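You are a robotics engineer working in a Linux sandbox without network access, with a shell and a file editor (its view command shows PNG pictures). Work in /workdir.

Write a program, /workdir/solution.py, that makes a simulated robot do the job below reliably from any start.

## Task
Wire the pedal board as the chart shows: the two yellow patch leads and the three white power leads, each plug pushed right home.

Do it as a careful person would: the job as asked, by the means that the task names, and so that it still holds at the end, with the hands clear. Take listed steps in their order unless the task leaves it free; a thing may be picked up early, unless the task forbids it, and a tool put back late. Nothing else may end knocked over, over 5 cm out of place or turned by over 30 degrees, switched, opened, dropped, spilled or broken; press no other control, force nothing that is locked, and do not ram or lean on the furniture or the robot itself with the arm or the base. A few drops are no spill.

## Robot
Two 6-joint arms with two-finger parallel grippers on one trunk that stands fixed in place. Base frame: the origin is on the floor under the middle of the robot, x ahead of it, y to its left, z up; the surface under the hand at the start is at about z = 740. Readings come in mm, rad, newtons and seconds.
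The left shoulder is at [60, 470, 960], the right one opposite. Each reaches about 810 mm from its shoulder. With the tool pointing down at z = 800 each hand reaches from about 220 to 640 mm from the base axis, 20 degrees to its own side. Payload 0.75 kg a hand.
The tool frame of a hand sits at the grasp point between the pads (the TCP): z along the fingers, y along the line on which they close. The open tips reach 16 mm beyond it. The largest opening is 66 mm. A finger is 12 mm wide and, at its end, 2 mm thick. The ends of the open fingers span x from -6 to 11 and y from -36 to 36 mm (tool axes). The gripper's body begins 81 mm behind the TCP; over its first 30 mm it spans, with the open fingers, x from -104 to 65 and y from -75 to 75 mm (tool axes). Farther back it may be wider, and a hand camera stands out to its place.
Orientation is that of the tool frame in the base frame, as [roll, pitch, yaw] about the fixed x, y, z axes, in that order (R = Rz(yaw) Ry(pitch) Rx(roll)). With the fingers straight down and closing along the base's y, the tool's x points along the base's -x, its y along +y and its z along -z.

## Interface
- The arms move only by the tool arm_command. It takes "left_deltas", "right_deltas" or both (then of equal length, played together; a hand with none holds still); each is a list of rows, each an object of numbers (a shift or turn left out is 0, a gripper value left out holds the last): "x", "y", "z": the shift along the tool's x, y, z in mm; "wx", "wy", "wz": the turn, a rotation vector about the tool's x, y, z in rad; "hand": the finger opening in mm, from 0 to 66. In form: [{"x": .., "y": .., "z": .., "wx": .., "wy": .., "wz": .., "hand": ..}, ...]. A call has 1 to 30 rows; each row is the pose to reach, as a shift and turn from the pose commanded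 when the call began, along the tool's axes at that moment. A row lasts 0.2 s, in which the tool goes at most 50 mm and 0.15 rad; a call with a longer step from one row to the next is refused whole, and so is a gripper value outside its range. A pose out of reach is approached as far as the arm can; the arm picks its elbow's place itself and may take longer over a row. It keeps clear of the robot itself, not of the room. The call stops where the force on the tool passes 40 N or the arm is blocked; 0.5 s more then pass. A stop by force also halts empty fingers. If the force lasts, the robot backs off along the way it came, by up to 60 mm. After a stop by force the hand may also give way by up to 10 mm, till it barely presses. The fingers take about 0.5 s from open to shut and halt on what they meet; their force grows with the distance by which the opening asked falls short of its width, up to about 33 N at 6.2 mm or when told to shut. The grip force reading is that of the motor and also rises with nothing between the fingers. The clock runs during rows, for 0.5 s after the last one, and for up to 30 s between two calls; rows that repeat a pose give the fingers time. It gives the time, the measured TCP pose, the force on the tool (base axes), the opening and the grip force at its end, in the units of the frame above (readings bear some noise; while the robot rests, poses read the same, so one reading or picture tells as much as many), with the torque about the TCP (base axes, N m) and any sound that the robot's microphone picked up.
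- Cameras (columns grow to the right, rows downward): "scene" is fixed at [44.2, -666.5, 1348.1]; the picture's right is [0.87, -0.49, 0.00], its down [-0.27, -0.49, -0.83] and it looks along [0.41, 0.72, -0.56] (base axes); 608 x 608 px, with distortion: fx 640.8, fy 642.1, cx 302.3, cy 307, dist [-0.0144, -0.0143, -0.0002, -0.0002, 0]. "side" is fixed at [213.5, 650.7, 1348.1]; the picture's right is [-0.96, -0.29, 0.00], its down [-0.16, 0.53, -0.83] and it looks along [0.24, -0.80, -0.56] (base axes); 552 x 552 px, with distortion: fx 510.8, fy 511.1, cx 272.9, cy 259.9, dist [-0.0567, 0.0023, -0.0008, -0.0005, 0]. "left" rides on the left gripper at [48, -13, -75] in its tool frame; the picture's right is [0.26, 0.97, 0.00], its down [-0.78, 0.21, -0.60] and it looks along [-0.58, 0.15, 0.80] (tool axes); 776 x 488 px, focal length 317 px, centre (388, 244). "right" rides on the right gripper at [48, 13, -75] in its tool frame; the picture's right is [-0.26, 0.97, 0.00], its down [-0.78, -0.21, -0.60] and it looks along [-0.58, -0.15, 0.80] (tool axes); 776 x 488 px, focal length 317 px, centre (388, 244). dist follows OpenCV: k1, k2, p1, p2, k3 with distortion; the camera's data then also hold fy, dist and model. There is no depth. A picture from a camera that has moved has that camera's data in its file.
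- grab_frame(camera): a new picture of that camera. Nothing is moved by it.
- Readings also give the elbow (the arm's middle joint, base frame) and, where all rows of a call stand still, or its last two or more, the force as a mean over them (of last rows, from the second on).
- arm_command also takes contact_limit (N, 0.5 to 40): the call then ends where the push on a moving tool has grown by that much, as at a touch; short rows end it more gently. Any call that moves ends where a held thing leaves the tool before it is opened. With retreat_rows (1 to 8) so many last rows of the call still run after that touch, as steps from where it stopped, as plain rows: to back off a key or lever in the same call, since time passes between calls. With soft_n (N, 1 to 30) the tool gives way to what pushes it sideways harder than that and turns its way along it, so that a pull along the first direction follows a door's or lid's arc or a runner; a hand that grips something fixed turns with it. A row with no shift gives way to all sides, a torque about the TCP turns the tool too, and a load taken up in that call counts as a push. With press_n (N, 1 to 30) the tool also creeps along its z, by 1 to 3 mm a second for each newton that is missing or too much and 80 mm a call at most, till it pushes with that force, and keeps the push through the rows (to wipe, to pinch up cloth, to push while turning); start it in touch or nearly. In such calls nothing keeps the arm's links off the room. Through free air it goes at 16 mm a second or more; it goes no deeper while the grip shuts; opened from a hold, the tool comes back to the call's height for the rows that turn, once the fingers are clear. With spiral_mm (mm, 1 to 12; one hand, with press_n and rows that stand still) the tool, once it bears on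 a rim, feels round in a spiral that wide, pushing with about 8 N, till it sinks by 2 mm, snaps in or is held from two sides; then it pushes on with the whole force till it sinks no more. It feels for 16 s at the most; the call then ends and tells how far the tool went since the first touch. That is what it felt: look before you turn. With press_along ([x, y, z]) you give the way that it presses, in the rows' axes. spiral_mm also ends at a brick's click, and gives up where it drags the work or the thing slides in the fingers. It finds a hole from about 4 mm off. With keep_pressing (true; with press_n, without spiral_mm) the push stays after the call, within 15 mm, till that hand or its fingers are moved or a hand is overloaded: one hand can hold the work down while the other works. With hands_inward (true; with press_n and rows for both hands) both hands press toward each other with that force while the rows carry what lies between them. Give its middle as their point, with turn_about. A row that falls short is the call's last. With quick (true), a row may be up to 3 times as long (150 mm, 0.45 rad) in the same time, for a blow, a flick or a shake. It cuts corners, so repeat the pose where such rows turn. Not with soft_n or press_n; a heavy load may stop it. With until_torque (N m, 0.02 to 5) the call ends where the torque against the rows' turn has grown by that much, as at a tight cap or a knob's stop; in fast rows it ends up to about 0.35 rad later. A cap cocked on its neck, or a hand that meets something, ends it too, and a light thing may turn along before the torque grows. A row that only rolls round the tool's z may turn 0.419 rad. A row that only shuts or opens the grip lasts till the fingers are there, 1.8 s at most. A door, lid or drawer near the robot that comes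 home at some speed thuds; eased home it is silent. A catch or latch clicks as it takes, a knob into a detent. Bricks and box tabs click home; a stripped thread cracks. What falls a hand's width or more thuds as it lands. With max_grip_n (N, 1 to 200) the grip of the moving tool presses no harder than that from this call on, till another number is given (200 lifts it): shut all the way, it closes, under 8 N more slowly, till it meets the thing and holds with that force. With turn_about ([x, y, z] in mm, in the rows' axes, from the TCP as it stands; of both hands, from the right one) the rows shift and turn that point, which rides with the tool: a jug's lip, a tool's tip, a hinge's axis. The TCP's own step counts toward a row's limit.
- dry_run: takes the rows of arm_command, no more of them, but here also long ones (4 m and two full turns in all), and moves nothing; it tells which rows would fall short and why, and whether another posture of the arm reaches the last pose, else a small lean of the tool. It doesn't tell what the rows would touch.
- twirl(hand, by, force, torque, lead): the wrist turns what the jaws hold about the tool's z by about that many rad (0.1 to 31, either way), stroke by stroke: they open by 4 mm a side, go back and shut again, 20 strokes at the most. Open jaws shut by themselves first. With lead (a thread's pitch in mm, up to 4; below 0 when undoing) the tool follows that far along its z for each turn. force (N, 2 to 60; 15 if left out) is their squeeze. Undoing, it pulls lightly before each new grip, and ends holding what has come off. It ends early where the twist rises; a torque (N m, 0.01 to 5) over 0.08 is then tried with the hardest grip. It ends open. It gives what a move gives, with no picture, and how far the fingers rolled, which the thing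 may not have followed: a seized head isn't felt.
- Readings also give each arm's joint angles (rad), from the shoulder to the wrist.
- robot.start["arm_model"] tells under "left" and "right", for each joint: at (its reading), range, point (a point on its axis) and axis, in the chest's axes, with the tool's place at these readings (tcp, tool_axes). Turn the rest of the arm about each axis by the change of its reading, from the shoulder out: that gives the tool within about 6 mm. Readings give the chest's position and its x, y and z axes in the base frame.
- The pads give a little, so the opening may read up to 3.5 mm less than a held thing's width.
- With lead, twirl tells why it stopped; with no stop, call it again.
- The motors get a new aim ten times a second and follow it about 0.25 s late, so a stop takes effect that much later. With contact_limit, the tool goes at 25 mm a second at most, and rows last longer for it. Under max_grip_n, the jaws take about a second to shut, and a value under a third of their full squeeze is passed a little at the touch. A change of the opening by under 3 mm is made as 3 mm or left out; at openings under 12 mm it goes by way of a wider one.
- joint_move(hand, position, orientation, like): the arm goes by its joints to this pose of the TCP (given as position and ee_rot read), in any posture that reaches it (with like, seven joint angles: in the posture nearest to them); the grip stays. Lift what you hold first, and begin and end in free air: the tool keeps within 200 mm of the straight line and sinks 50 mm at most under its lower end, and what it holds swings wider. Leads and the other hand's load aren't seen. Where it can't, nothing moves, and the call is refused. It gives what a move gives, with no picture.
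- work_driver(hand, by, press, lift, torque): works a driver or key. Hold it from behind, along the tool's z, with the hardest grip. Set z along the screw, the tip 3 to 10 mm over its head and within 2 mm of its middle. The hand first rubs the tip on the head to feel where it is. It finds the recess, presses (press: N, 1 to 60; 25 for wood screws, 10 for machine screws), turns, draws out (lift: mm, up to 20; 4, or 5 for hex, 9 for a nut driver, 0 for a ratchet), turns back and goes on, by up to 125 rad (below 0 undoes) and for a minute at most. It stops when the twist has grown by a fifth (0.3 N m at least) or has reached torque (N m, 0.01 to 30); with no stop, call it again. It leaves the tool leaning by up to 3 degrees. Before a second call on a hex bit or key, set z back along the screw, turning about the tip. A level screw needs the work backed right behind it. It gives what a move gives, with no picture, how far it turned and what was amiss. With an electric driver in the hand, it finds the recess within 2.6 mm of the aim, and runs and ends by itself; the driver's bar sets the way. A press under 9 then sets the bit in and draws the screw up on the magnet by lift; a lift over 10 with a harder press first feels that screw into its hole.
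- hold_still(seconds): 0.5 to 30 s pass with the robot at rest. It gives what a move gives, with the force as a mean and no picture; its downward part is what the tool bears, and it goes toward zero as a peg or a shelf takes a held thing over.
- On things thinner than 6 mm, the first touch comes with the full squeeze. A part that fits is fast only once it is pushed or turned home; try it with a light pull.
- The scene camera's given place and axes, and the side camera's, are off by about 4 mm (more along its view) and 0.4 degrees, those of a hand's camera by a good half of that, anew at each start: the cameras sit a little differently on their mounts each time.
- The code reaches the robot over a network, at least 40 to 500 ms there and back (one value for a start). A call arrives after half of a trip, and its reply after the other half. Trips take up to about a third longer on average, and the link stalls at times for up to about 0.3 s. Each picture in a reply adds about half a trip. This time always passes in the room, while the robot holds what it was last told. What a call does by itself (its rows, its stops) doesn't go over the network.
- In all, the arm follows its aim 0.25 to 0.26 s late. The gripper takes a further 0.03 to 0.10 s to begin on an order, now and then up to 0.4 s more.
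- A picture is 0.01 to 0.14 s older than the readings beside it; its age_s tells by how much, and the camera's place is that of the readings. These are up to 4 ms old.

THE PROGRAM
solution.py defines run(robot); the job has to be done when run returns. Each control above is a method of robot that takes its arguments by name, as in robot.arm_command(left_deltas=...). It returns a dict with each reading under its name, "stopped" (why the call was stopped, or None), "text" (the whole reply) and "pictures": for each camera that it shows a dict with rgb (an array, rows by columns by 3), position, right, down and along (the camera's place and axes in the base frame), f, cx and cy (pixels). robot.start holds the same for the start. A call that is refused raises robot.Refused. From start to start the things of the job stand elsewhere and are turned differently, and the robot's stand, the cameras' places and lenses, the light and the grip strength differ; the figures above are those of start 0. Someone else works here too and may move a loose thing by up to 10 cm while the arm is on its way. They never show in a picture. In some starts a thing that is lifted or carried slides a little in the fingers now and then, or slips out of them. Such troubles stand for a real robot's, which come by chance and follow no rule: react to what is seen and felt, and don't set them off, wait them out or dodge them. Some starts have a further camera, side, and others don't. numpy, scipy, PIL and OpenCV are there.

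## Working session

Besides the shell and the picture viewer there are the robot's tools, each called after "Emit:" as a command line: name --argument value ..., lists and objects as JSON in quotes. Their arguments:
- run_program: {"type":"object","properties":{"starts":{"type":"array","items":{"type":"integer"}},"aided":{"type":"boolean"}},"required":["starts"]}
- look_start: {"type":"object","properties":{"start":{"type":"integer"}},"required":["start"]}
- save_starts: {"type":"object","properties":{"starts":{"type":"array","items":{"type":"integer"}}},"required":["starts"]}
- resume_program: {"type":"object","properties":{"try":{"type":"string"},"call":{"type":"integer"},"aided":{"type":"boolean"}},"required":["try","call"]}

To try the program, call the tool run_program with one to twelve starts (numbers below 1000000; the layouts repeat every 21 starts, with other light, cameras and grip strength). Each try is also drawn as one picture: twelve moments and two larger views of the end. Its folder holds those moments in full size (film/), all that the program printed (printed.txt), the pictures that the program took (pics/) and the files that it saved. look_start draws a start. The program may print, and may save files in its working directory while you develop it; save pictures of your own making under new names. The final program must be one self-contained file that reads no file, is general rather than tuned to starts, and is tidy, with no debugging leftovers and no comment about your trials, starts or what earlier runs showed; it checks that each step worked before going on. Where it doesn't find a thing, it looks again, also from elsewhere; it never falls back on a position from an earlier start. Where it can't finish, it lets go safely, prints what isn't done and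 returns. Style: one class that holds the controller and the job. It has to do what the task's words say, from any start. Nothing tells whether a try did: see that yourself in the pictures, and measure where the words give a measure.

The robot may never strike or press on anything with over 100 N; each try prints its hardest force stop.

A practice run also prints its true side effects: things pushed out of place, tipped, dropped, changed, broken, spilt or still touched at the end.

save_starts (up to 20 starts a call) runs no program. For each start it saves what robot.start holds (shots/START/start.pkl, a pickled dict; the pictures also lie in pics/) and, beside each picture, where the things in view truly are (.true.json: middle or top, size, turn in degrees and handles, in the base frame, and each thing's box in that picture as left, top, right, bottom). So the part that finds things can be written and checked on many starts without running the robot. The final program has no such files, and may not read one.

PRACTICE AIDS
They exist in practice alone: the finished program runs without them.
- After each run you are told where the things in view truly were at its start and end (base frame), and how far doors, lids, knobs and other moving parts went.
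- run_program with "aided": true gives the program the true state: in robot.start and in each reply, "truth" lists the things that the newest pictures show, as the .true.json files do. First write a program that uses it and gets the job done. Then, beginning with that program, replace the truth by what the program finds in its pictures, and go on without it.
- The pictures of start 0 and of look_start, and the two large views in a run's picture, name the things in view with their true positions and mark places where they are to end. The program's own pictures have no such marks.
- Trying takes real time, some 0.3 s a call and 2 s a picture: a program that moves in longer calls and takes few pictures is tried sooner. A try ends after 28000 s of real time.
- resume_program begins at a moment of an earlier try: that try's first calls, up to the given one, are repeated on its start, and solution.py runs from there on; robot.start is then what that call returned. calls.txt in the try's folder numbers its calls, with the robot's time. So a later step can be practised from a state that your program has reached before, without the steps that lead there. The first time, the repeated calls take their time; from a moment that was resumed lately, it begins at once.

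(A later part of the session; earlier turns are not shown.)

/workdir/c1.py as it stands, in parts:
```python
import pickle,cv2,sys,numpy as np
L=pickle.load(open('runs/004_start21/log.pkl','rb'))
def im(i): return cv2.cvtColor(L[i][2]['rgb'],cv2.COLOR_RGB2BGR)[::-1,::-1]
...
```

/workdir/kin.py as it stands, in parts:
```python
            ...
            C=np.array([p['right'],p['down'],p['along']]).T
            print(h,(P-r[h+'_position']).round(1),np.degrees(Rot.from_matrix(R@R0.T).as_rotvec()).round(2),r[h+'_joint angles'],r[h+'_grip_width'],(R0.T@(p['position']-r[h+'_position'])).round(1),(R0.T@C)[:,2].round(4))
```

View /workdir/tmp/a.png

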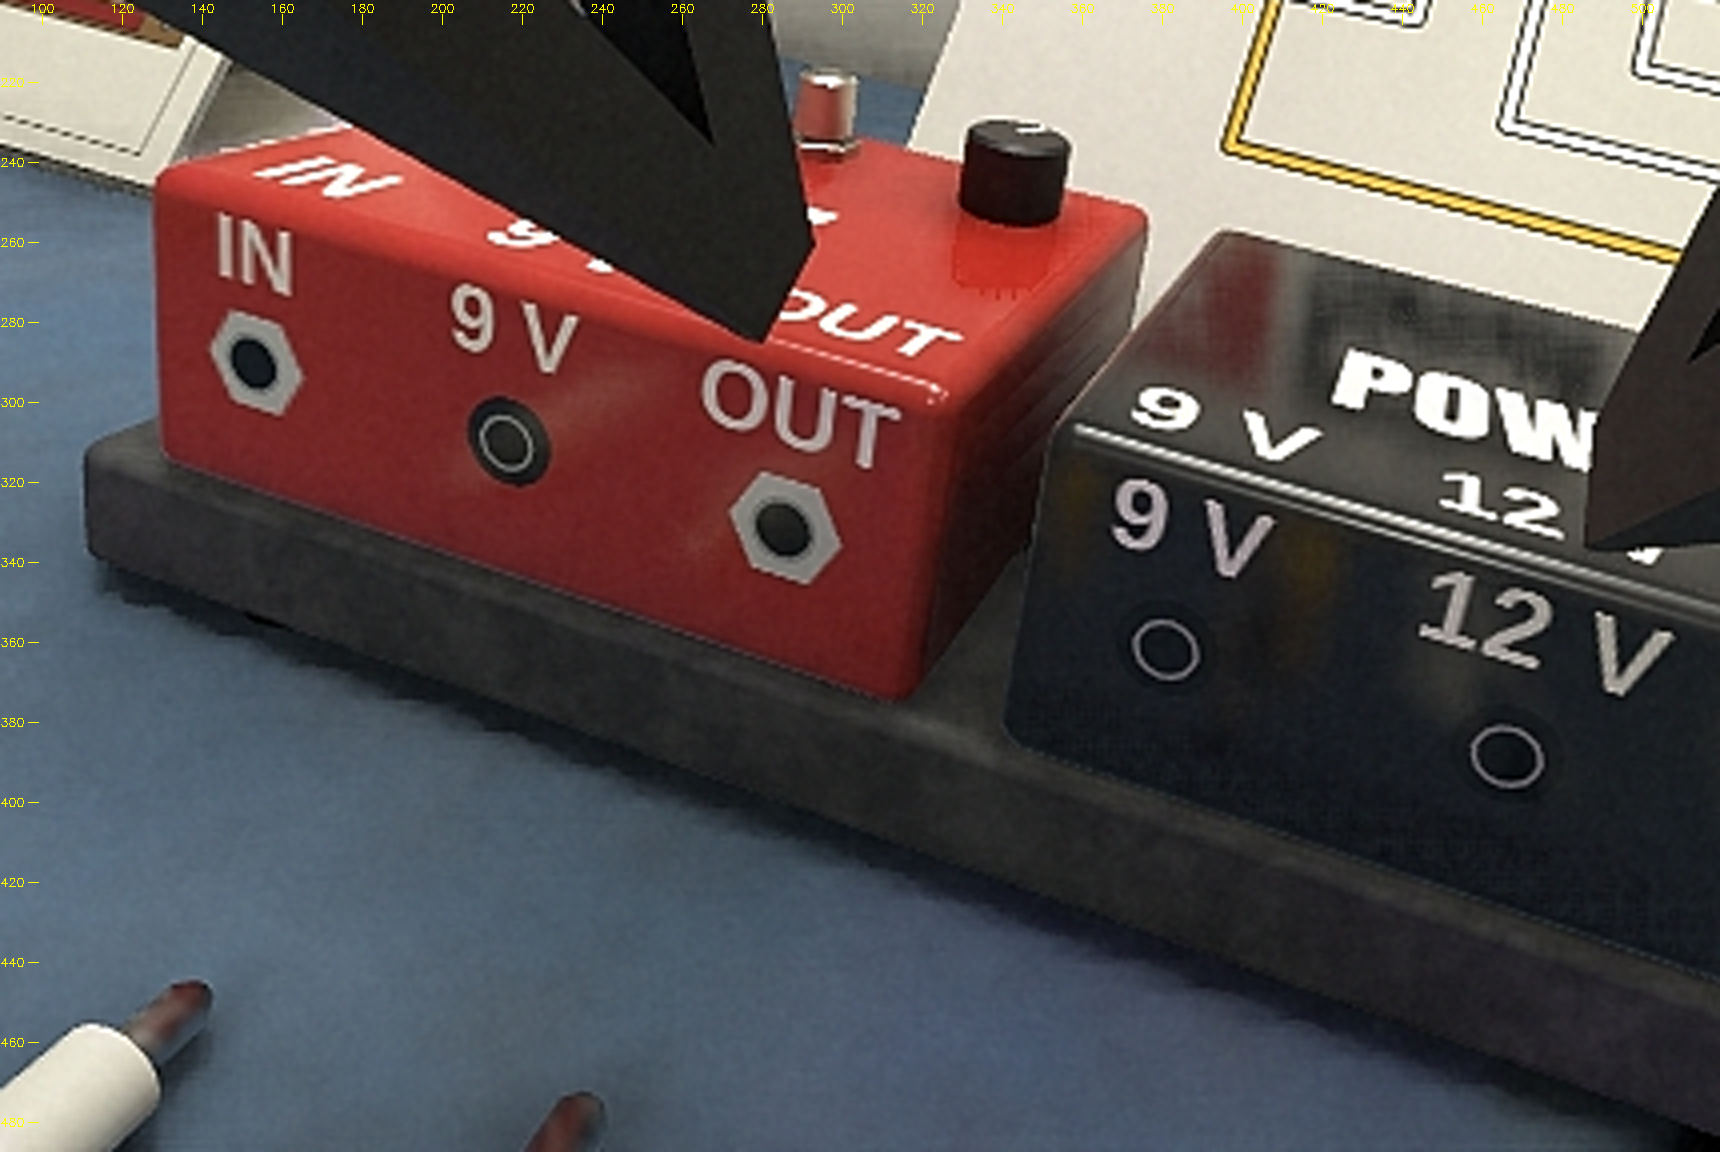

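```bash
cd /workdir; cat > sfm.py <<'E'
import pickle,cv2,sys,numpy as np
from scipy.spatial.transform import Rotation as Rot
from scipy.optimize import least_squares
from scipy.sparse import lil_matrix
L=[l for l in pickle.load(open('runs/004_start21/log.pkl','rb')) if l[1] in('left','right')]
f=317.2;K=np.array([[f,0,387.5],[0,f,243.5],[0,0,1]])
sift=cv2.SIFT_create(contrastThreshold=0.03)
F=[]
for l in L:
    g=cv2.cvtColor(l[2]['rgb'],cv2.COLOR_RGB2GRAY)
    dark=(cv2.morphologyEx((g<45).astype(np.uint8),cv2.MORPH_OPEN,np.ones((25,25),np.uint8)))
    m=1-cv2.dilate(dark,np.ones((9,9),np.uint8))
    G=cv2.resize(g,None,fx=2,fy=2,interpolation=cv2.INTER_CUBIC)
    k,d=sift.detectAndCompute(G,cv2.resize(m,None,fx=2,fy=2))
    F.append((np.array([(np.array(p.pt)-.25+.5)/2-.5 for p in k]),d))
P0=[(np.array([l[2]['right'],l[2]['down'],l[2]['along']]).T,np.array(l[2]['position'])) for l in L]
bf=cv2.BFMatcher()
par={}
def find(a):
    while par.setdefault(a,a)!=a: a=par[a]
    return a
for i in range(len(L)):
    for j in range(i+1,len(L)):
        ms=[a for a,b in bf.knnMatch(F[i][1],F[j][1],k=2) if a.distance<.7*b.distance]
        a=F[i][0][[m.queryIdx for m in ms]];b=F[j][0][[m.trainIdx for m in ms]]
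        if len(ms)<25: continue
        ok=np.linalg.norm(a-b,axis=1)>2
        if ok.sum()<20: continue
        E,inl=cv2.findEssentialMat(a[ok],b[ok],K,cv2.USAC_MAGSAC,.999,.7)
        if inl is None or inl.sum()<20: continue
        for m in np.array(ms)[ok][inl.ravel()>0]:
            x,y=find((i,m.queryIdx)),find((j,m.trainIdx))
            par[x]=y
T={}
for a in list(par): T.setdefault(find(a),[]).append(a)
T=[t for t in T.values() if len(t)>=3 and len({a[0] for a in t})==len(t)]
print(len(T))
def tri(t,P):
    A=np.zeros((3,3));b=np.zeros(3)
    for i,k in t:
        d=P[i][0]@np.linalg.solve(K,np.r_[F[i][0][k],1]);d/=np.linalg.norm(d);Mx=np.eye(3)-np.outer(d,d);A+=Mx;b+=Mx@P[i][1]
    return np.linalg.solve(A,b)
X=np.array([tri(t,P0) for t in T])
ok=(X[:,0]>400)&(X[:,0]<1100)&(X[:,2]>700)&(X[:,2]<1100)
T=[t for t,o in zip(T,ok) if o];X=X[ok]
n=len(L);R=np.array([p[0] for p in P0]);C=np.array([p[1] for p in P0])
R0=R.copy();C0=C.copy()
ci=np.array([i for t in T for i,k in t]);pi=np.array([j for j,t in enumerate(T) for _ in t]);uv=np.array([F[i][0][k] for t in T for i,k in t])
def skew(v):
    S=np.zeros(v.shape[:-1]+(3,3));S[...,0,1]=-v[...,2];S[...,0,2]=v[...,1];S[...,1,2]=-v[...,0];return S-np.swapaxes(S,-1,-2)
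for it in range(60):
    D=X[pi]-C[ci];Y=np.einsum('nji,nj->ni',R[ci],D)
    r=f*Y[:,:2]/Y[:,2:]+K[:2,2]-uv
    e=np.linalg.norm(r,axis=1);s=max(.4,20*.8**it);w=1/(1+(e/s)**2)/.3**2
    Jp=np.zeros((len(r),2,3));Jp[:,0,0]=Jp[:,1,1]=f/Y[:,2];Jp[:,:,2]=-f*Y[:,:2]/Y[:,2:]**2
    JX=Jp@np.swapaxes(R[ci],1,2);Jc=np.concatenate([JX@skew(D),-JX],2)
    U=np.zeros((n,6,6));np.add.at(U,ci,w[:,None,None]*np.swapaxes(Jc,1,2)@Jc)
    V=np.zeros((len(X),3,3));np.add.at(V,pi,w[:,None,None]*np.swapaxes(JX,1,2)@JX);V+=np.eye(3)*1e-4
    W=np.zeros((n,6,len(X),3));W[ci,:,pi,:]=w[:,None,None]*np.swapaxes(Jc,1,2)@JX
    gc=np.zeros((n,6));np.add.at(gc,ci,w[:,None]*np.einsum('nij,ni->nj',Jc,r))
    gx=np.zeros((len(X),3));np.add.at(gx,pi,w[:,None]*np.einsum('nij,ni->nj',JX,r))
    pw=np.r_[[1/.05**2]*3,[1/5**2]*3];U+=np.diag(pw);gc+=pw*np.c_[Rot.from_matrix(R@np.swapaxes(R0,1,2)).as_rotvec(),C-C0]
    Vi=np.linalg.inv(V);W=W.reshape(n*6,len(X),3);WV=np.einsum('apj,pjk->apk',W,Vi).reshape(n*6,-1)
    S=-WV@W.reshape(n*6,-1).T
    for i in range(n):S[i*6:i*6+6,i*6:i*6+6]+=U[i]
    dc=-np.linalg.solve(S,gc.ravel()-WV@gx.ravel())
    dx=-np.einsum('pjk,pk->pj',Vi,gx+np.einsum('apj,a->pj',W,dc))
    dc=dc.reshape(n,6);R=Rot.from_rotvec(dc[:,:3]).as_matrix()@R;C=C+dc[:,3:];X=X+dx
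print(np.median(e),(e<1).mean())
for i in range(n): print(i,L[i][1],((ci==i)&(e<1)).sum(),(C[i]-C0[i]).round(1),np.degrees(Rot.from_matrix(R[i]@R0[i].T).as_rotvec()).round(2))
good=np.array([(e[pi==j]<1).mean()>.7 for j in range(len(X))])
pickle.dump((R,C,X[good]),open('tmp/sfm.pkl','wb'))
im=np.zeros((700,1500,3),np.uint8)
for x in X[good]:
    cv2.circle(im,(int((x[0]-400)*2),int(650-(x[2]-720)*2)),1,(255,255,255))
    cv2.circle(im,(int(1100-x[1]),int(690-(x[0]-400))),1,(0,255,255))
cv2.imwrite('tmp/a.png',im)
E
time python3 sfm.py
```

```text
3375
0.15634371410014442 0.8408175014392631
0 left 575 [-0.8 -0.7 -0.6] [-0.91  0.83  1.32]
1 left 676 [-0.5 -0.5 -0.8] [-0.84  0.82  1.37]
2 left 608 [-0.1 -0.4 -0.8] [-0.81  0.89  1.41]
3 left 391 [ 0.4 -0.5 -0.3] [-0.93  0.44  1.77]
4 left 505 [ 0.4 -0.3 -0.4] [-0.89  0.64  1.67]
5 left 519 [ 0.1 -0.3 -0.3] [-0.86  0.7   1.56]
6 left 461 [ 0.9 -0.1 -0.2] [-0.86  0.73  1.62]
7 left 277 [ 1.7  0.7 -0.5] [-0.91  0.1   1.85]
8 left 404 [ 1.2  0.5 -0.9] [-0.9   0.43  1.67]
9 left 227 [-0.8 -0.8  0.1] [-1.22  0.75  1.49]
10 left 248 [-0.3 -1.2  0. ] [-0.82  0.79  1.3 ]
11 left 617 [-0.9 -0.9 -0.3] [-0.92  0.82  1.33]
12 left 255 [ 0.5 -0.1 -0.2] [-0.89  0.47  1.79]
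13 left 175 [ 0.9  0.  -0.2] [-0.84  0.4   1.85]
14 left 341 [-0.6 -1.  -0.7] [-0.92  0.65  1.6 ]
15 right 454 [-0.2  0.5  0.3] [ 1.32 -0.63 -1.48]
16 right 429 [-0.3  0.8  0.9] [ 1.44 -0.51 -1.33]
17 right 577 [-0.5  1.4  0.7] [ 1.44 -0.2  -1.35]
18 right 348 [0.1 0.4 0.3] [ 1.29 -0.39 -1.43]
19 right 514 [0.1 0.2 0.5] [ 1.29 -0.38 -1.42]
20 right 530 [0.1 0.3 0.3] [ 1.28 -0.44 -1.44]
21 right 457 [-0.3  0.6  0.9] [ 1.43 -0.06 -1.29]
22 right 255 [-0.9  0.   1.1] [ 1.56 -0.06 -1.04]
23 right 327 [-0.5  0.3  1. ] [ 1.63 -0.23 -0.99]
24 right 150 [-0.5  0.9  0. ] [ 0.71 -0.15 -1.9 ]
25 right 344 [ 0.5 -1.1 -0.3] [ 0.85 -0.92 -1.74]
26 right 492 [-0.1  0.4  0.1] [ 1.29 -0.66 -1.48]
27 right 188 [-0.2  0.3  0.2] [ 1.28 -0.39 -1.42]
28 right 108 [0.1 0.  0. ] [ 1.3  -0.37 -1.41]
29 right 232 [0.3 0.6 0.4] [ 1.3  -0.53 -1.46]
real	5m2.874s
user	7m49.693s
sys	0m7.864s
```

```bash
cd /workdir; cat > c2.py <<'E'
import pickle,cv2,sys,numpy as np
from scipy.spatial.transform import Rotation as Rot
L=[l for l in pickle.load(open('runs/004_start21/log.pkl','rb')) if l[1] in('left','right')]
R,C,X=pickle.load(open('tmp/sfm.pkl','rb'))
f=317.2
def plane(P):
    w=np.ones(len(P))
    for s in (5,3,2,1,.5,.3,.3,.3):
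        c=(P*w[:,None]).sum(0)/w.sum();n=np.linalg.svd((P-c)*np.sqrt(w)[:,None],full_matrices=False)[2][2];w=1/(1+((P-c)@n/s)**2)**2
    return c,n,(np.abs((P-c)@n)<.5).sum()
a=X[(X[:,0]>520)&(X[:,0]<545)&(X[:,2]>770)&(X[:,2]<803)&(abs(X[:,1]+33)<260)]
b=X[(X[:,0]>540)&(X[:,0]<600)&(X[:,2]>800)&(X[:,2]<815)&(abs(X[:,1]+33)<260)]
c1,n1,k1=plane(a);c2,n2,k2=plane(b);print(c1,n1,k1,len(a),c2,n2,k2,len(b),n1@n2)
ex=n1*np.sign(n1[0]);ez=n2*np.sign(n2[2]);ez=ez-ex*(ez@ex);ez/=np.linalg.norm(ez);ey=np.cross(ez,ex)
B=np.array([ex,ey,ez]).T
o=B@np.array([c1@ex,np.array([535,-33,800])@ey,c2@ez]);print(o)
Rb=B.T@R;Cb=(C-o)@B
pickle.dump((Rb,Cb),open('tmp/sfm_b.pkl','wb'))
def rect(i,P):
    Y=(P-Cb[i])@Rb[i];uv=(f*Y[...,:2]/Y[...,2:]+[387.5,243.5]).astype(np.float32)
    return cv2.remap(L[i][2]['rgb'][...,::-1],uv[...,0],uv[...,1],cv2.INTER_CUBIC,borderValue=(0,0,0))
s=3.2
y=-(np.arange(int(560*s))/s-280);z=-np.arange(int(75*s))/s+5;x=105-np.arange(int(115*s))/s
Pf=np.stack(np.broadcast_arrays(0.,y[None],z[:,None]),-1);Pt=np.stack(np.broadcast_arrays(x[:,None],y[None],0.),-1)
cv2.imwrite('tmp/a.png',np.vstack([rect(1,Pt),rect(2,Pf),rect(16,Pt),rect(17,Pf),rect(20,Pf),rect(4,Pf)]))
E
python3 c2.py
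```

```text
[524.59010972 -51.50532561 796.61748614] [-0.99985089  0.00790612  0.01535203] 112 135 [ 561.40924804 -100.61016561  811.81909809] [0.00990941 0.00199379 0.99994891] 43 95 0.005459079493901964
[524.97724131 -32.89569104 812.24694506]
```

View /workdir/tmp/a.png

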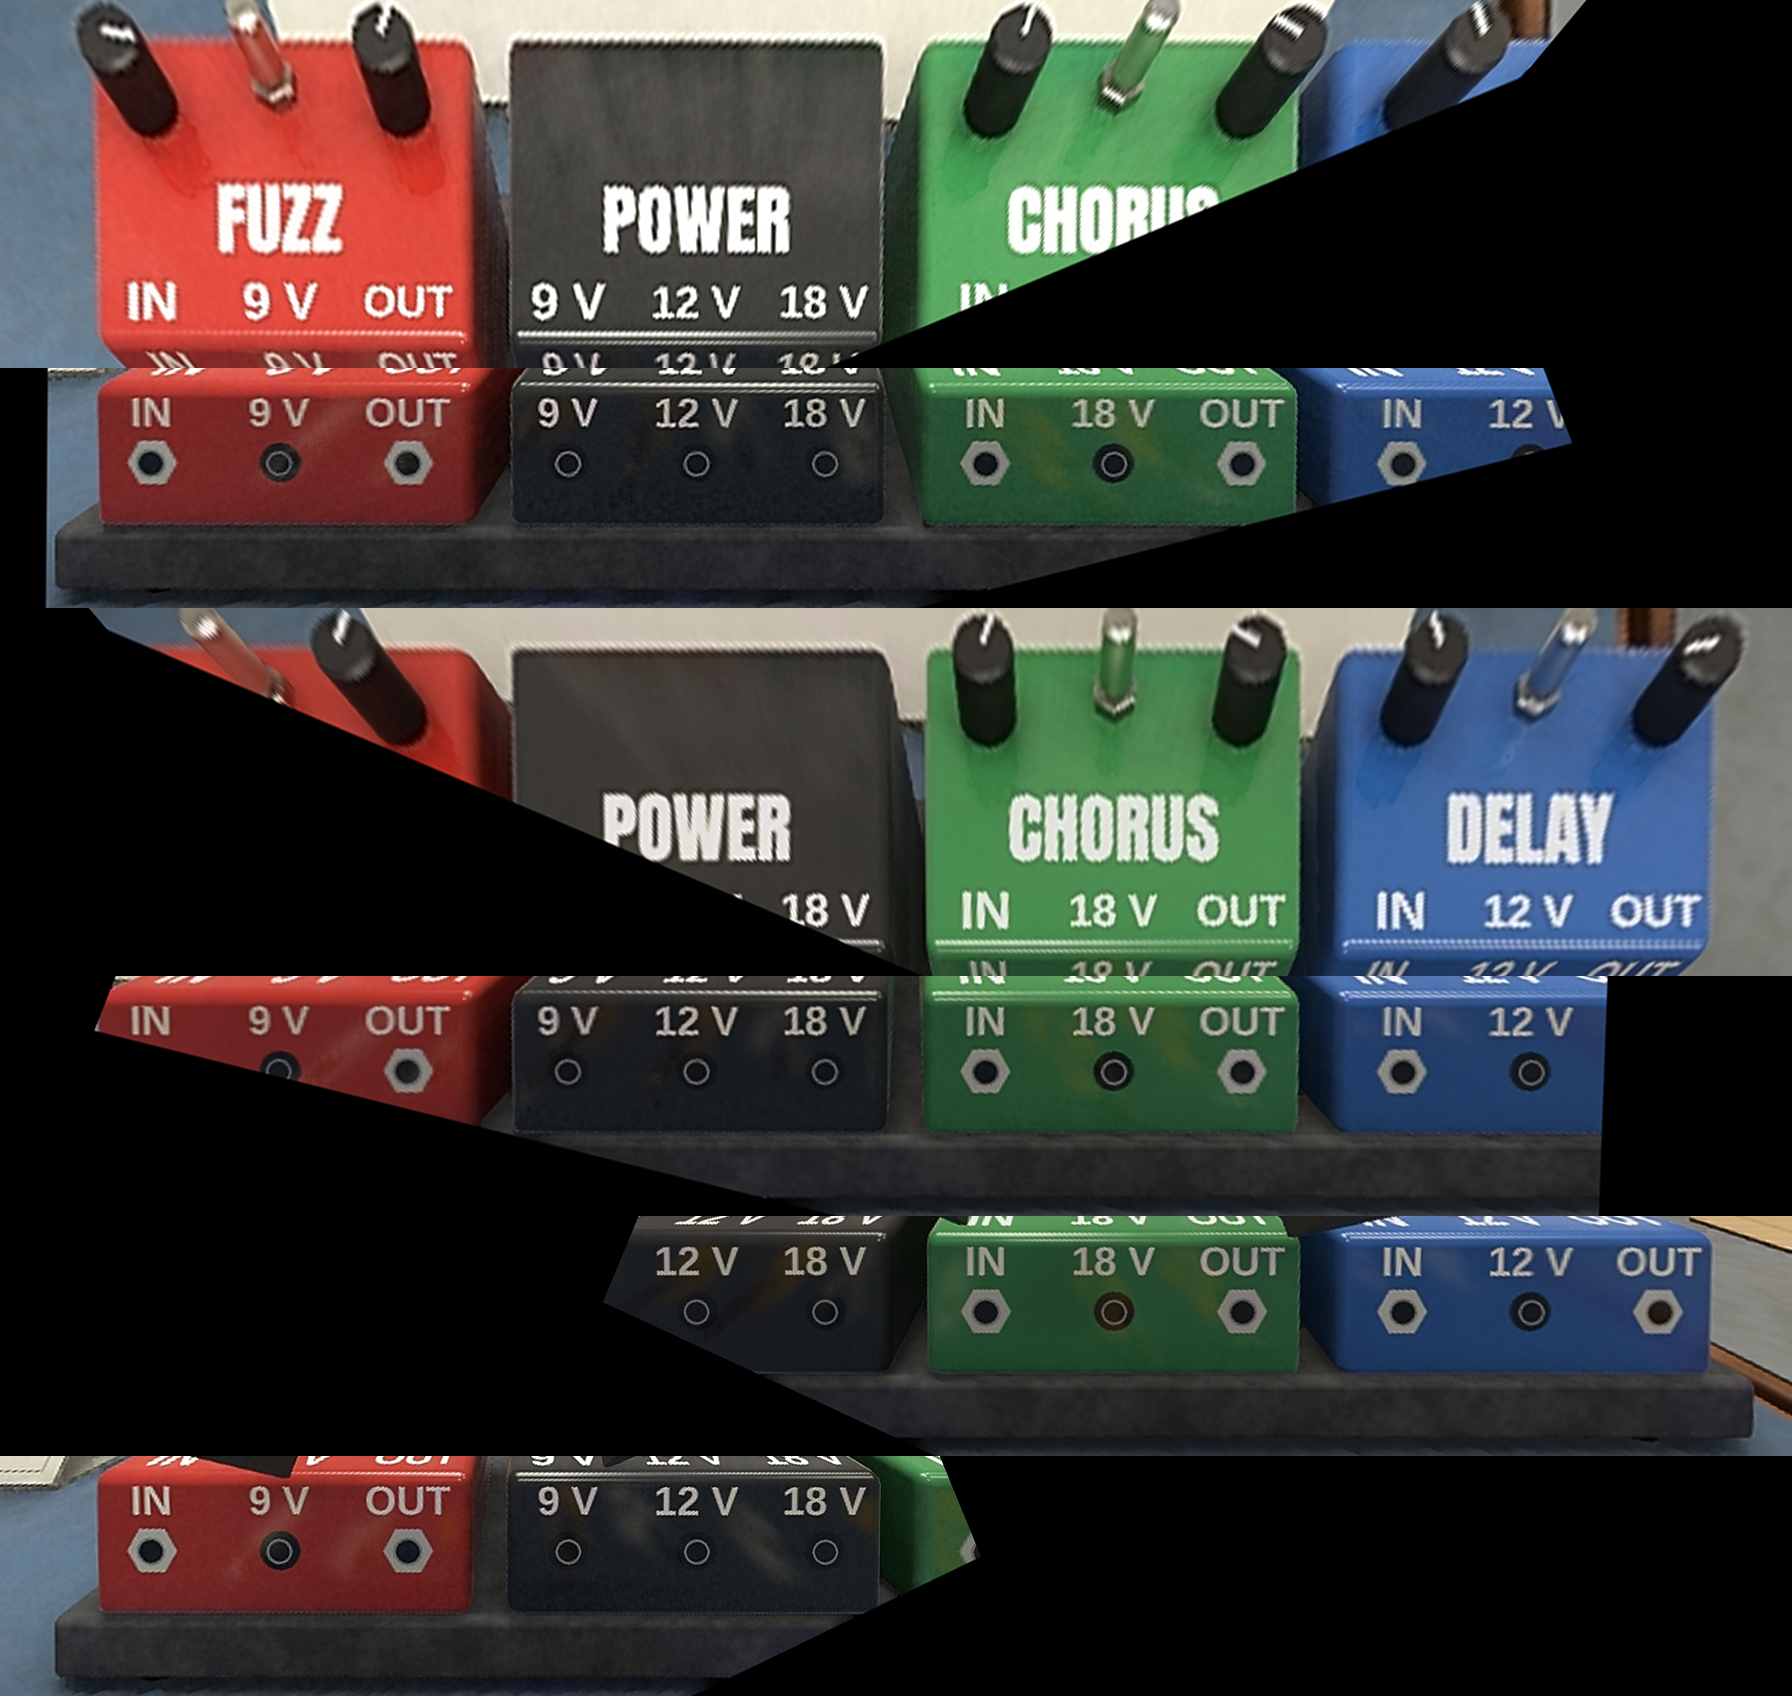

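```bash
cd /workdir; cat > c3.py <<'E'
import pickle,cv2,sys,numpy as np
L=[l for l in pickle.load(open('runs/004_start21/log.pkl','rb')) if l[1] in('left','right')]
Rb,Cb=pickle.load(open('tmp/sfm_b.pkl','rb'))
Cb=Cb/1.0025; Cb[:,1]+=(904.5-896)/3.2/1.0025
f=317.2
def rect(i,P):
    Y=(P-Cb[i])@Rb[i];uv=(f*Y[...,:2]/Y[...,2:]+[387.5,243.5]).astype(np.float32)
    a=cv2.remap(L[i][2]['rgb'].min(2).astype(np.float32),uv[...,0],uv[...,1],cv2.INTER_CUBIC,borderValue=-1000)
    a[a<-50]=np.nan
    return a
s=7
y=-(np.arange(int(520*s))/s-260);z=-np.arange(int(46*s))/s;x=55-np.arange(int(55*s))/s
Pf=np.stack(np.broadcast_arrays(0.,y[None],z[:,None]),-1);Pt=np.stack(np.broadcast_arrays(x[:,None],y[None],0.),-1)
import warnings;warnings.simplefilter('ignore')
F=np.nanmedian([rect(i,Pf) for i in (2,3,4,5,6,17,18,19,20,21,23,8)],0)
T=np.nanmedian([rect(i,Pt) for i in (0,1,2,10,11,14,15,16,17,25,26,29)],0)
np.savez('tmp/tex.npz',F=F,T=T)
A=np.nan_to_num(np.vstack([T,F*1.5])).clip(0,255).astype(np.uint8)
cv2.imwrite('tmp/a.png',np.vstack([A[:,:260*s],A[:,260*s:]]))
for name,I,rows in (('F',F,(3,16)),('T',T,(55-19,55-2)),('T',T,(55-52,55-22)),('F',F,(16,34))):
    sub=np.nan_to_num(I[rows[0]*s:rows[1]*s])
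    for b in range(4):
        c0=int((b*130+7+2)*s);S=sub[:,c0:c0+112*s];lo=np.median(S);hi=np.percentile(S,99.3)
        n,lab,st,ce=cv2.connectedComponentsWithStats((S>(lo+hi)/2).astype(np.uint8))
        o=[]
        for k in np.argsort(st[:,0]):
            if k and st[k,4]>40:
                x0,y0,w,h,_=st[k];o.append('[%.1f %.1f|%.1f %.1f]'%((c0+x0-.5)/s-b*130-65,(c0+x0+w-.5)/s-b*130-65,((y0-.5)/s+rows[0])-(55 if name=='T' else 0),(y0+h-.5)/s+rows[0]-(55 if name=='T' else 0)))
        print(name,b,' '.join(o))
E
time python3 c3.py
```

```text
F 0 [-45.8 -43.6|4.2 13.1] [-42.1 -34.2|4.4 13.2] [-9.2 -3.1|4.4 13.1] [1.1 9.1|4.5 13.1] [27.1 35.8|4.4 13.2] [37.2 44.8|4.5 13.2] [45.6 53.2|4.5 13.1]
F 1 [-49.2 -43.1|4.5 13.2] [-38.9 -30.9|4.5 13.1] [-12.5 -6.4|4.5 13.4] [-5.5 0.6|4.5 13.4] [4.8 12.9|4.5 13.4] [27.5 33.5|4.5 13.2] [34.2 40.4|4.5 13.4] [44.8 52.8|4.6 13.2]
F 2 [-45.6 -43.6|4.5 13.4] [-42.1 -34.2|4.5 13.4] [-12.4 -6.4|4.6 13.2] [-5.6 0.5|4.6 13.4] [4.8 12.8|4.6 13.2] [27.2 36.1|4.6 13.5] [37.2 44.9|4.6 13.5] [45.8 53.4|4.6 13.4]
F 3 [-45.6 -43.6|4.6 13.5] [-42.1 -34.2|4.6 13.5] [-12.5 -6.4|4.8 13.5] [-5.6 0.5|4.6 13.5] [4.9 12.9|4.8 13.5] [27.1 35.8|4.8 13.6] [37.2 44.8|4.8 13.6] [45.8 53.1|4.8 13.5]
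T 0 [-47.1 -43.9|-16.9 -5.1] [-42.5 -32.5|-16.8 -5.1] [-11.1 -3.2|-16.8 -5.2] [1.8 11.6|-16.5 -5.4] [26.6 35.8|-15.8 -5.9] [36.9 45.1|-15.6 -5.9] [45.9 53.9|-15.6 -6.1]
T 1 [-51.2 -43.6|-16.5 -5.1] [-38.6 -28.6|-16.5 -5.2] [-13.4 -6.9|-15.5 -5.6] [-6.2 0.5|-15.6 -5.6] [4.8 13.5|-15.6 -5.6] [26.5 33.1|-15.6 -5.8] [33.6 40.5|-15.8 -5.8] [44.6 53.5|-15.6 -5.8]
T 2 [-47.4 -44.4|-16.4 -4.9] [-42.8 -32.6|-16.5 -4.8] [-13.2 -6.5|-15.5 -5.6] [-5.9 0.8|-15.8 -5.5] [4.9 13.6|-15.6 -5.8] [26.5 35.6|-15.5 -5.8] [36.6 44.9|-15.4 -5.6] [45.8 53.6|-15.4 -5.8]
T 3 [-47.4 -44.8|-16.4 -4.6] [-42.9 -33.4|-16.4 -4.6] [-13.9 -7.1|-15.4 -5.4] [-6.9 -0.1|-15.4 -5.4] [4.2 12.9|-15.2 -5.5] [25.6 35.1|-15.4 -5.5] [35.9 44.4|-15.2 -5.5] [44.9 53.2|-15.4 -5.6]
T 0 [-19.1 0.2|-47.5 -26.1] [0.9 10.1|-47.5 -26.2] [10.1 19.4|-47.4 -26.2]
T 1 [-28.8 -18.9|-46.8 -26.2] [-17.9 -7.9|-47.1 -26.1] [-7.1 8.6|-46.8 -26.1] [9.8 18.2|-46.8 -26.2] [19.1 29.2|-46.6 -26.1]
T 2 [-32.5 -22.4|-46.8 -25.9] [-21.5 -11.4|-46.6 -25.9] [-10.2 -0.1|-46.8 -25.9] [1.1 11.2|-46.6 -25.9] [11.9 21.9|-46.6 -25.9] [22.8 32.6|-46.6 -25.8]
T 3 [-25.6 -15.1|-46.8 -25.4] [-14.1 -5.2|-46.9 -25.4] [-4.4 15.4|-46.8 -25.4] [15.4 25.5|-46.8 -25.2]
F 0 [-47.4 -31.9|17.5 31.2] [-4.1 3.9|20.8 28.5] [32.5 47.8|17.6 31.2]
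F 1 [-44.1 -35.9|20.8 28.8] [-3.9 4.1|20.9 28.6] [36.1 44.2|20.9 28.8]
F 2 [-47.6 -32.2|17.8 31.4] [-3.6 4.2|21.1 28.8] [32.4 47.9|17.8 31.5]
F 3 [-47.6 -32.4|17.8 31.5] [-3.6 4.2|21.2 28.8] [32.1 47.5|17.8 31.6] [55.6 55.9|28.1 33.8]
real	0m25.009s
user	0m4.962s
sys	0m20.363s
```

View /workdir/tmp/a.png

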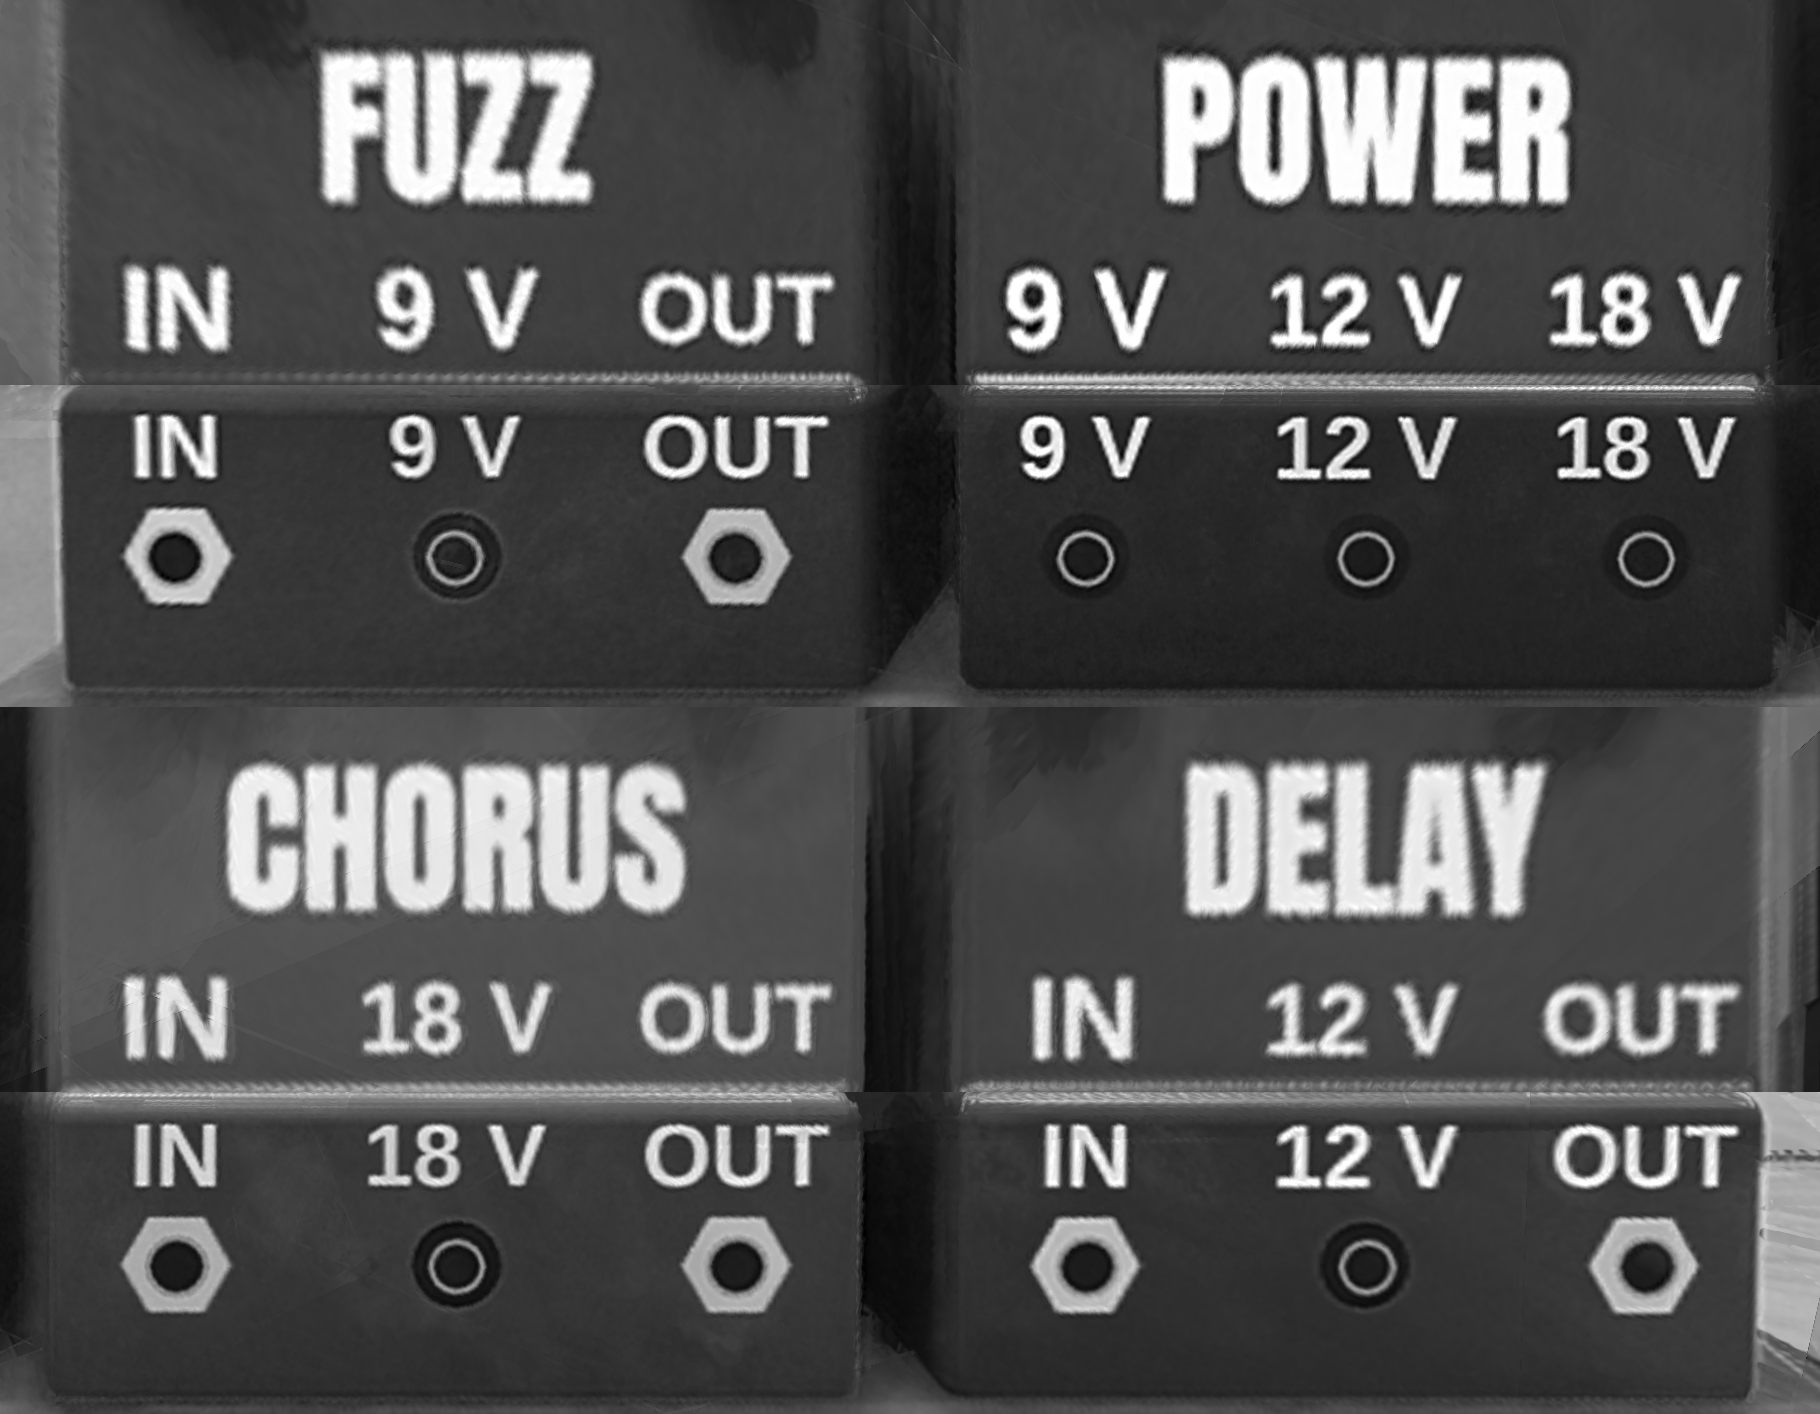

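```bash
cd /workdir; cat > c4.py <<'E'
import numpy as np,cv2
d=np.load('tmp/tex.npz');F=np.nan_to_num(d['F']).astype(np.float32);T=np.nan_to_num(d['T']).astype(np.float32)
s=7
W={'I':2.0,'N':7.9,'9':6.1,'1':6.1,'2':6.1,'8':6.1,'V':8.0,'O':8.7,'U':7.6,'T':7.5}
def glyph(ch,thick):
    g=np.zeros((120,120),np.uint8);cv2.putText(g,ch,(15,100),cv2.FONT_HERSHEY_SIMPLEX,3.2,255,thick,cv2.LINE_AA)
    x,y,w,h=cv2.boundingRect(g);return g[y:y+h,x:x+w]
def word(text,w,h,thick,gap,space,equal=False):
    parts=[]
    for ch in text:
        g=np.zeros((10,space),np.uint8) if ch==' ' else glyph(ch,thick)
        parts+= [cv2.resize(g,(g.shape[1],80)),np.zeros((80,gap),np.uint8)]
    g=cv2.resize(np.hstack(parts[:-1]),(round(w*s),round(h*s)),interpolation=cv2.INTER_AREA)
    return cv2.GaussianBlur(np.pad(g,2*s).astype(np.float32),(0,0),.35*s)
def match(I,t,cx,cy):
    h,w=t.shape;x0=int(cx*s-w/2-14);y0=max(0,int(cy*s-h/2-14))
    r=cv2.matchTemplate(I[y0:y0+h+28,x0:x0+w+28],t,cv2.TM_CCOEFF_NORMED);_,v,_,p=cv2.minMaxLoc(r)
    return v,(x0+p[0]+(w-1)/2)/s-cx,(y0+p[1]+(h-1)/2)/s-cy
boxes=[('FUZZ',38.5,['IN','9 V','OUT']),('POWER',58,['9 V','12 V','18 V']),('CHORUS',65,['IN','18 V','OUT']),('DELAY',51,['IN','12 V','OUT'])]
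Wd={'IN':11.5,'9 V':18.3,'OUT':26.1,'12 V':25.3,'18 V':25.3}
Fb=cv2.GaussianBlur(F,(0,0),2);
for thick,gap,space in [(11,8,22),(13,8,22),(13,10,18),(13,6,26)]:
    print(thick,gap,space)
    for b,(n,nw,ls) in enumerate(boxes):
        o=[]
        for k,l in enumerate(ls):
            o.append('%s %.2f %.1f %.1f'%(l,*match(Fb,word(l,Wd[l],8.7,thick,gap,space),25+130*b+40*k,8.9)))
            sc=1.23 if len(l)<3 or l=='9 V' else 1.045
            o.append('T %.2f %.1f %.1f'%match(T,word(l,Wd[l]*sc,8.7*sc+.4,thick,gap,space),25+130*b+40*k,55-10.7))
        o.append('%s %.2f %.1f %.1f'%(n,*match(T,word(n,nw,20.8,thick*2,gap,space),65+130*b,55-36.3)))
        print(' | '.join(o))
E
time python3 c4.py
```

```text
11 8 22
IN 0.93 0.1 -0.2 | T 0.91 0.6 -0.2 | 9 V 0.96 -0.2 -0.2 | T 0.95 0.1 -0.2 | OUT 0.96 0.4 -0.0 | T 0.97 0.4 -0.1 | FUZZ 0.84 0.4 -0.5
9 V 0.95 -0.2 -0.0 | T 0.94 -0.2 -0.1 | 12 V 0.82 0.6 0.1 | T 0.82 0.4 0.2 | 18 V 0.76 0.6 0.1 | T 0.75 0.4 0.1 | POWER 0.74 0.2 -0.1
IN 0.92 0.2 0.1 | T 0.91 0.3 0.1 | 18 V 0.76 0.6 0.1 | T 0.77 0.7 0.2 | OUT 0.96 0.6 0.1 | T 0.97 0.3 0.2 | CHORUS 0.87 0.0 -0.1
IN 0.93 0.2 0.2 | T 0.92 -0.1 0.2 | 12 V 0.84 0.6 0.4 | T 0.84 -0.1 0.5 | OUT 0.96 0.4 0.2 | T 0.96 -0.4 0.3 | DELAY 0.75 0.7 0.2
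13 8 22
IN 0.94 0.1 -0.2 | T 0.92 0.4 -0.2 | 9 V 0.95 -0.2 -0.2 | T 0.95 0.1 -0.1 | OUT 0.94 0.4 -0.0 | T 0.96 0.4 -0.1 | FUZZ 0.84 0.4 -0.5
9 V 0.94 -0.2 -0.0 | T 0.94 -0.2 -0.1 | 12 V 0.83 0.6 0.1 | T 0.83 0.4 0.2 | 18 V 0.78 0.6 0.1 | T 0.77 0.4 0.1 | POWER 0.73 0.2 -0.2
IN 0.91 0.1 0.1 | T 0.92 0.3 0.1 | 18 V 0.79 0.6 0.1 | T 0.79 0.7 0.2 | OUT 0.94 0.6 0.1 | T 0.96 0.3 0.2 | CHORUS 0.89 0.0 -0.1
IN 0.93 0.2 0.2 | T 0.93 -0.3 0.2 | 12 V 0.85 0.6 0.4 | T 0.85 -0.1 0.5 | OUT 0.95 0.4 0.2 | T 0.96 -0.4 0.3 | DELAY 0.76 0.6 0.2
13 10 18
IN 0.94 0.1 -0.2 | T 0.93 0.4 -0.2 | 9 V 0.95 -0.2 -0.2 | T 0.95 0.1 -0.1 | OUT 0.93 0.4 -0.0 | T 0.95 0.4 -0.1 | FUZZ 0.83 0.4 -0.5
9 V 0.94 -0.2 -0.0 | T 0.94 -0.2 -0.1 | 12 V 0.84 0.6 0.1 | T 0.84 0.3 0.2 | 18 V 0.80 0.4 0.1 | T 0.79 0.4 0.1 | POWER 0.73 0.2 -0.2
IN 0.93 0.1 0.1 | T 0.93 0.1 0.1 | 18 V 0.81 0.6 0.1 | T 0.81 0.7 0.2 | OUT 0.93 0.6 0.1 | T 0.95 0.3 0.2 | CHORUS 0.88 0.0 -0.1
IN 0.94 0.1 0.2 | T 0.94 -0.3 0.2 | 12 V 0.86 0.6 0.4 | T 0.87 -0.1 0.5 | OUT 0.94 0.4 0.2 | T 0.94 -0.4 0.3 | DELAY 0.75 0.6 0.2
13 6 26
IN 0.92 0.1 -0.2 | T 0.91 0.6 -0.2 | 9 V 0.95 -0.2 -0.2 | T 0.95 0.1 -0.1 | OUT 0.95 0.4 -0.0 | T 0.96 0.4 -0.2 | FUZZ 0.85 0.4 -0.5
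9 V 0.94 -0.2 -0.0 | T 0.94 -0.2 -0.1 | 12 V 0.81 0.6 0.1 | T 0.81 0.4 0.2 | 18 V 0.76 0.6 0.1 | T 0.74 0.4 0.1 | POWER 0.73 0.2 -0.2
IN 0.90 0.2 0.1 | T 0.90 0.3 -0.1 | 18 V 0.76 0.6 0.1 | T 0.76 0.7 0.2 | OUT 0.95 0.6 0.1 | T 0.97 0.3 0.2 | CHORUS 0.89 0.0 -0.1
IN 0.92 0.2 0.2 | T 0.91 -0.1 0.2 | 12 V 0.83 0.6 0.4 | T 0.84 0.0 0.5 | OUT 0.95 0.4 0.2 | T 0.96 -0.4 0.3 | DELAY 0.77 0.7 0.2
real	0m1.613s
user	0m1.416s
sys	0m0.233s
```

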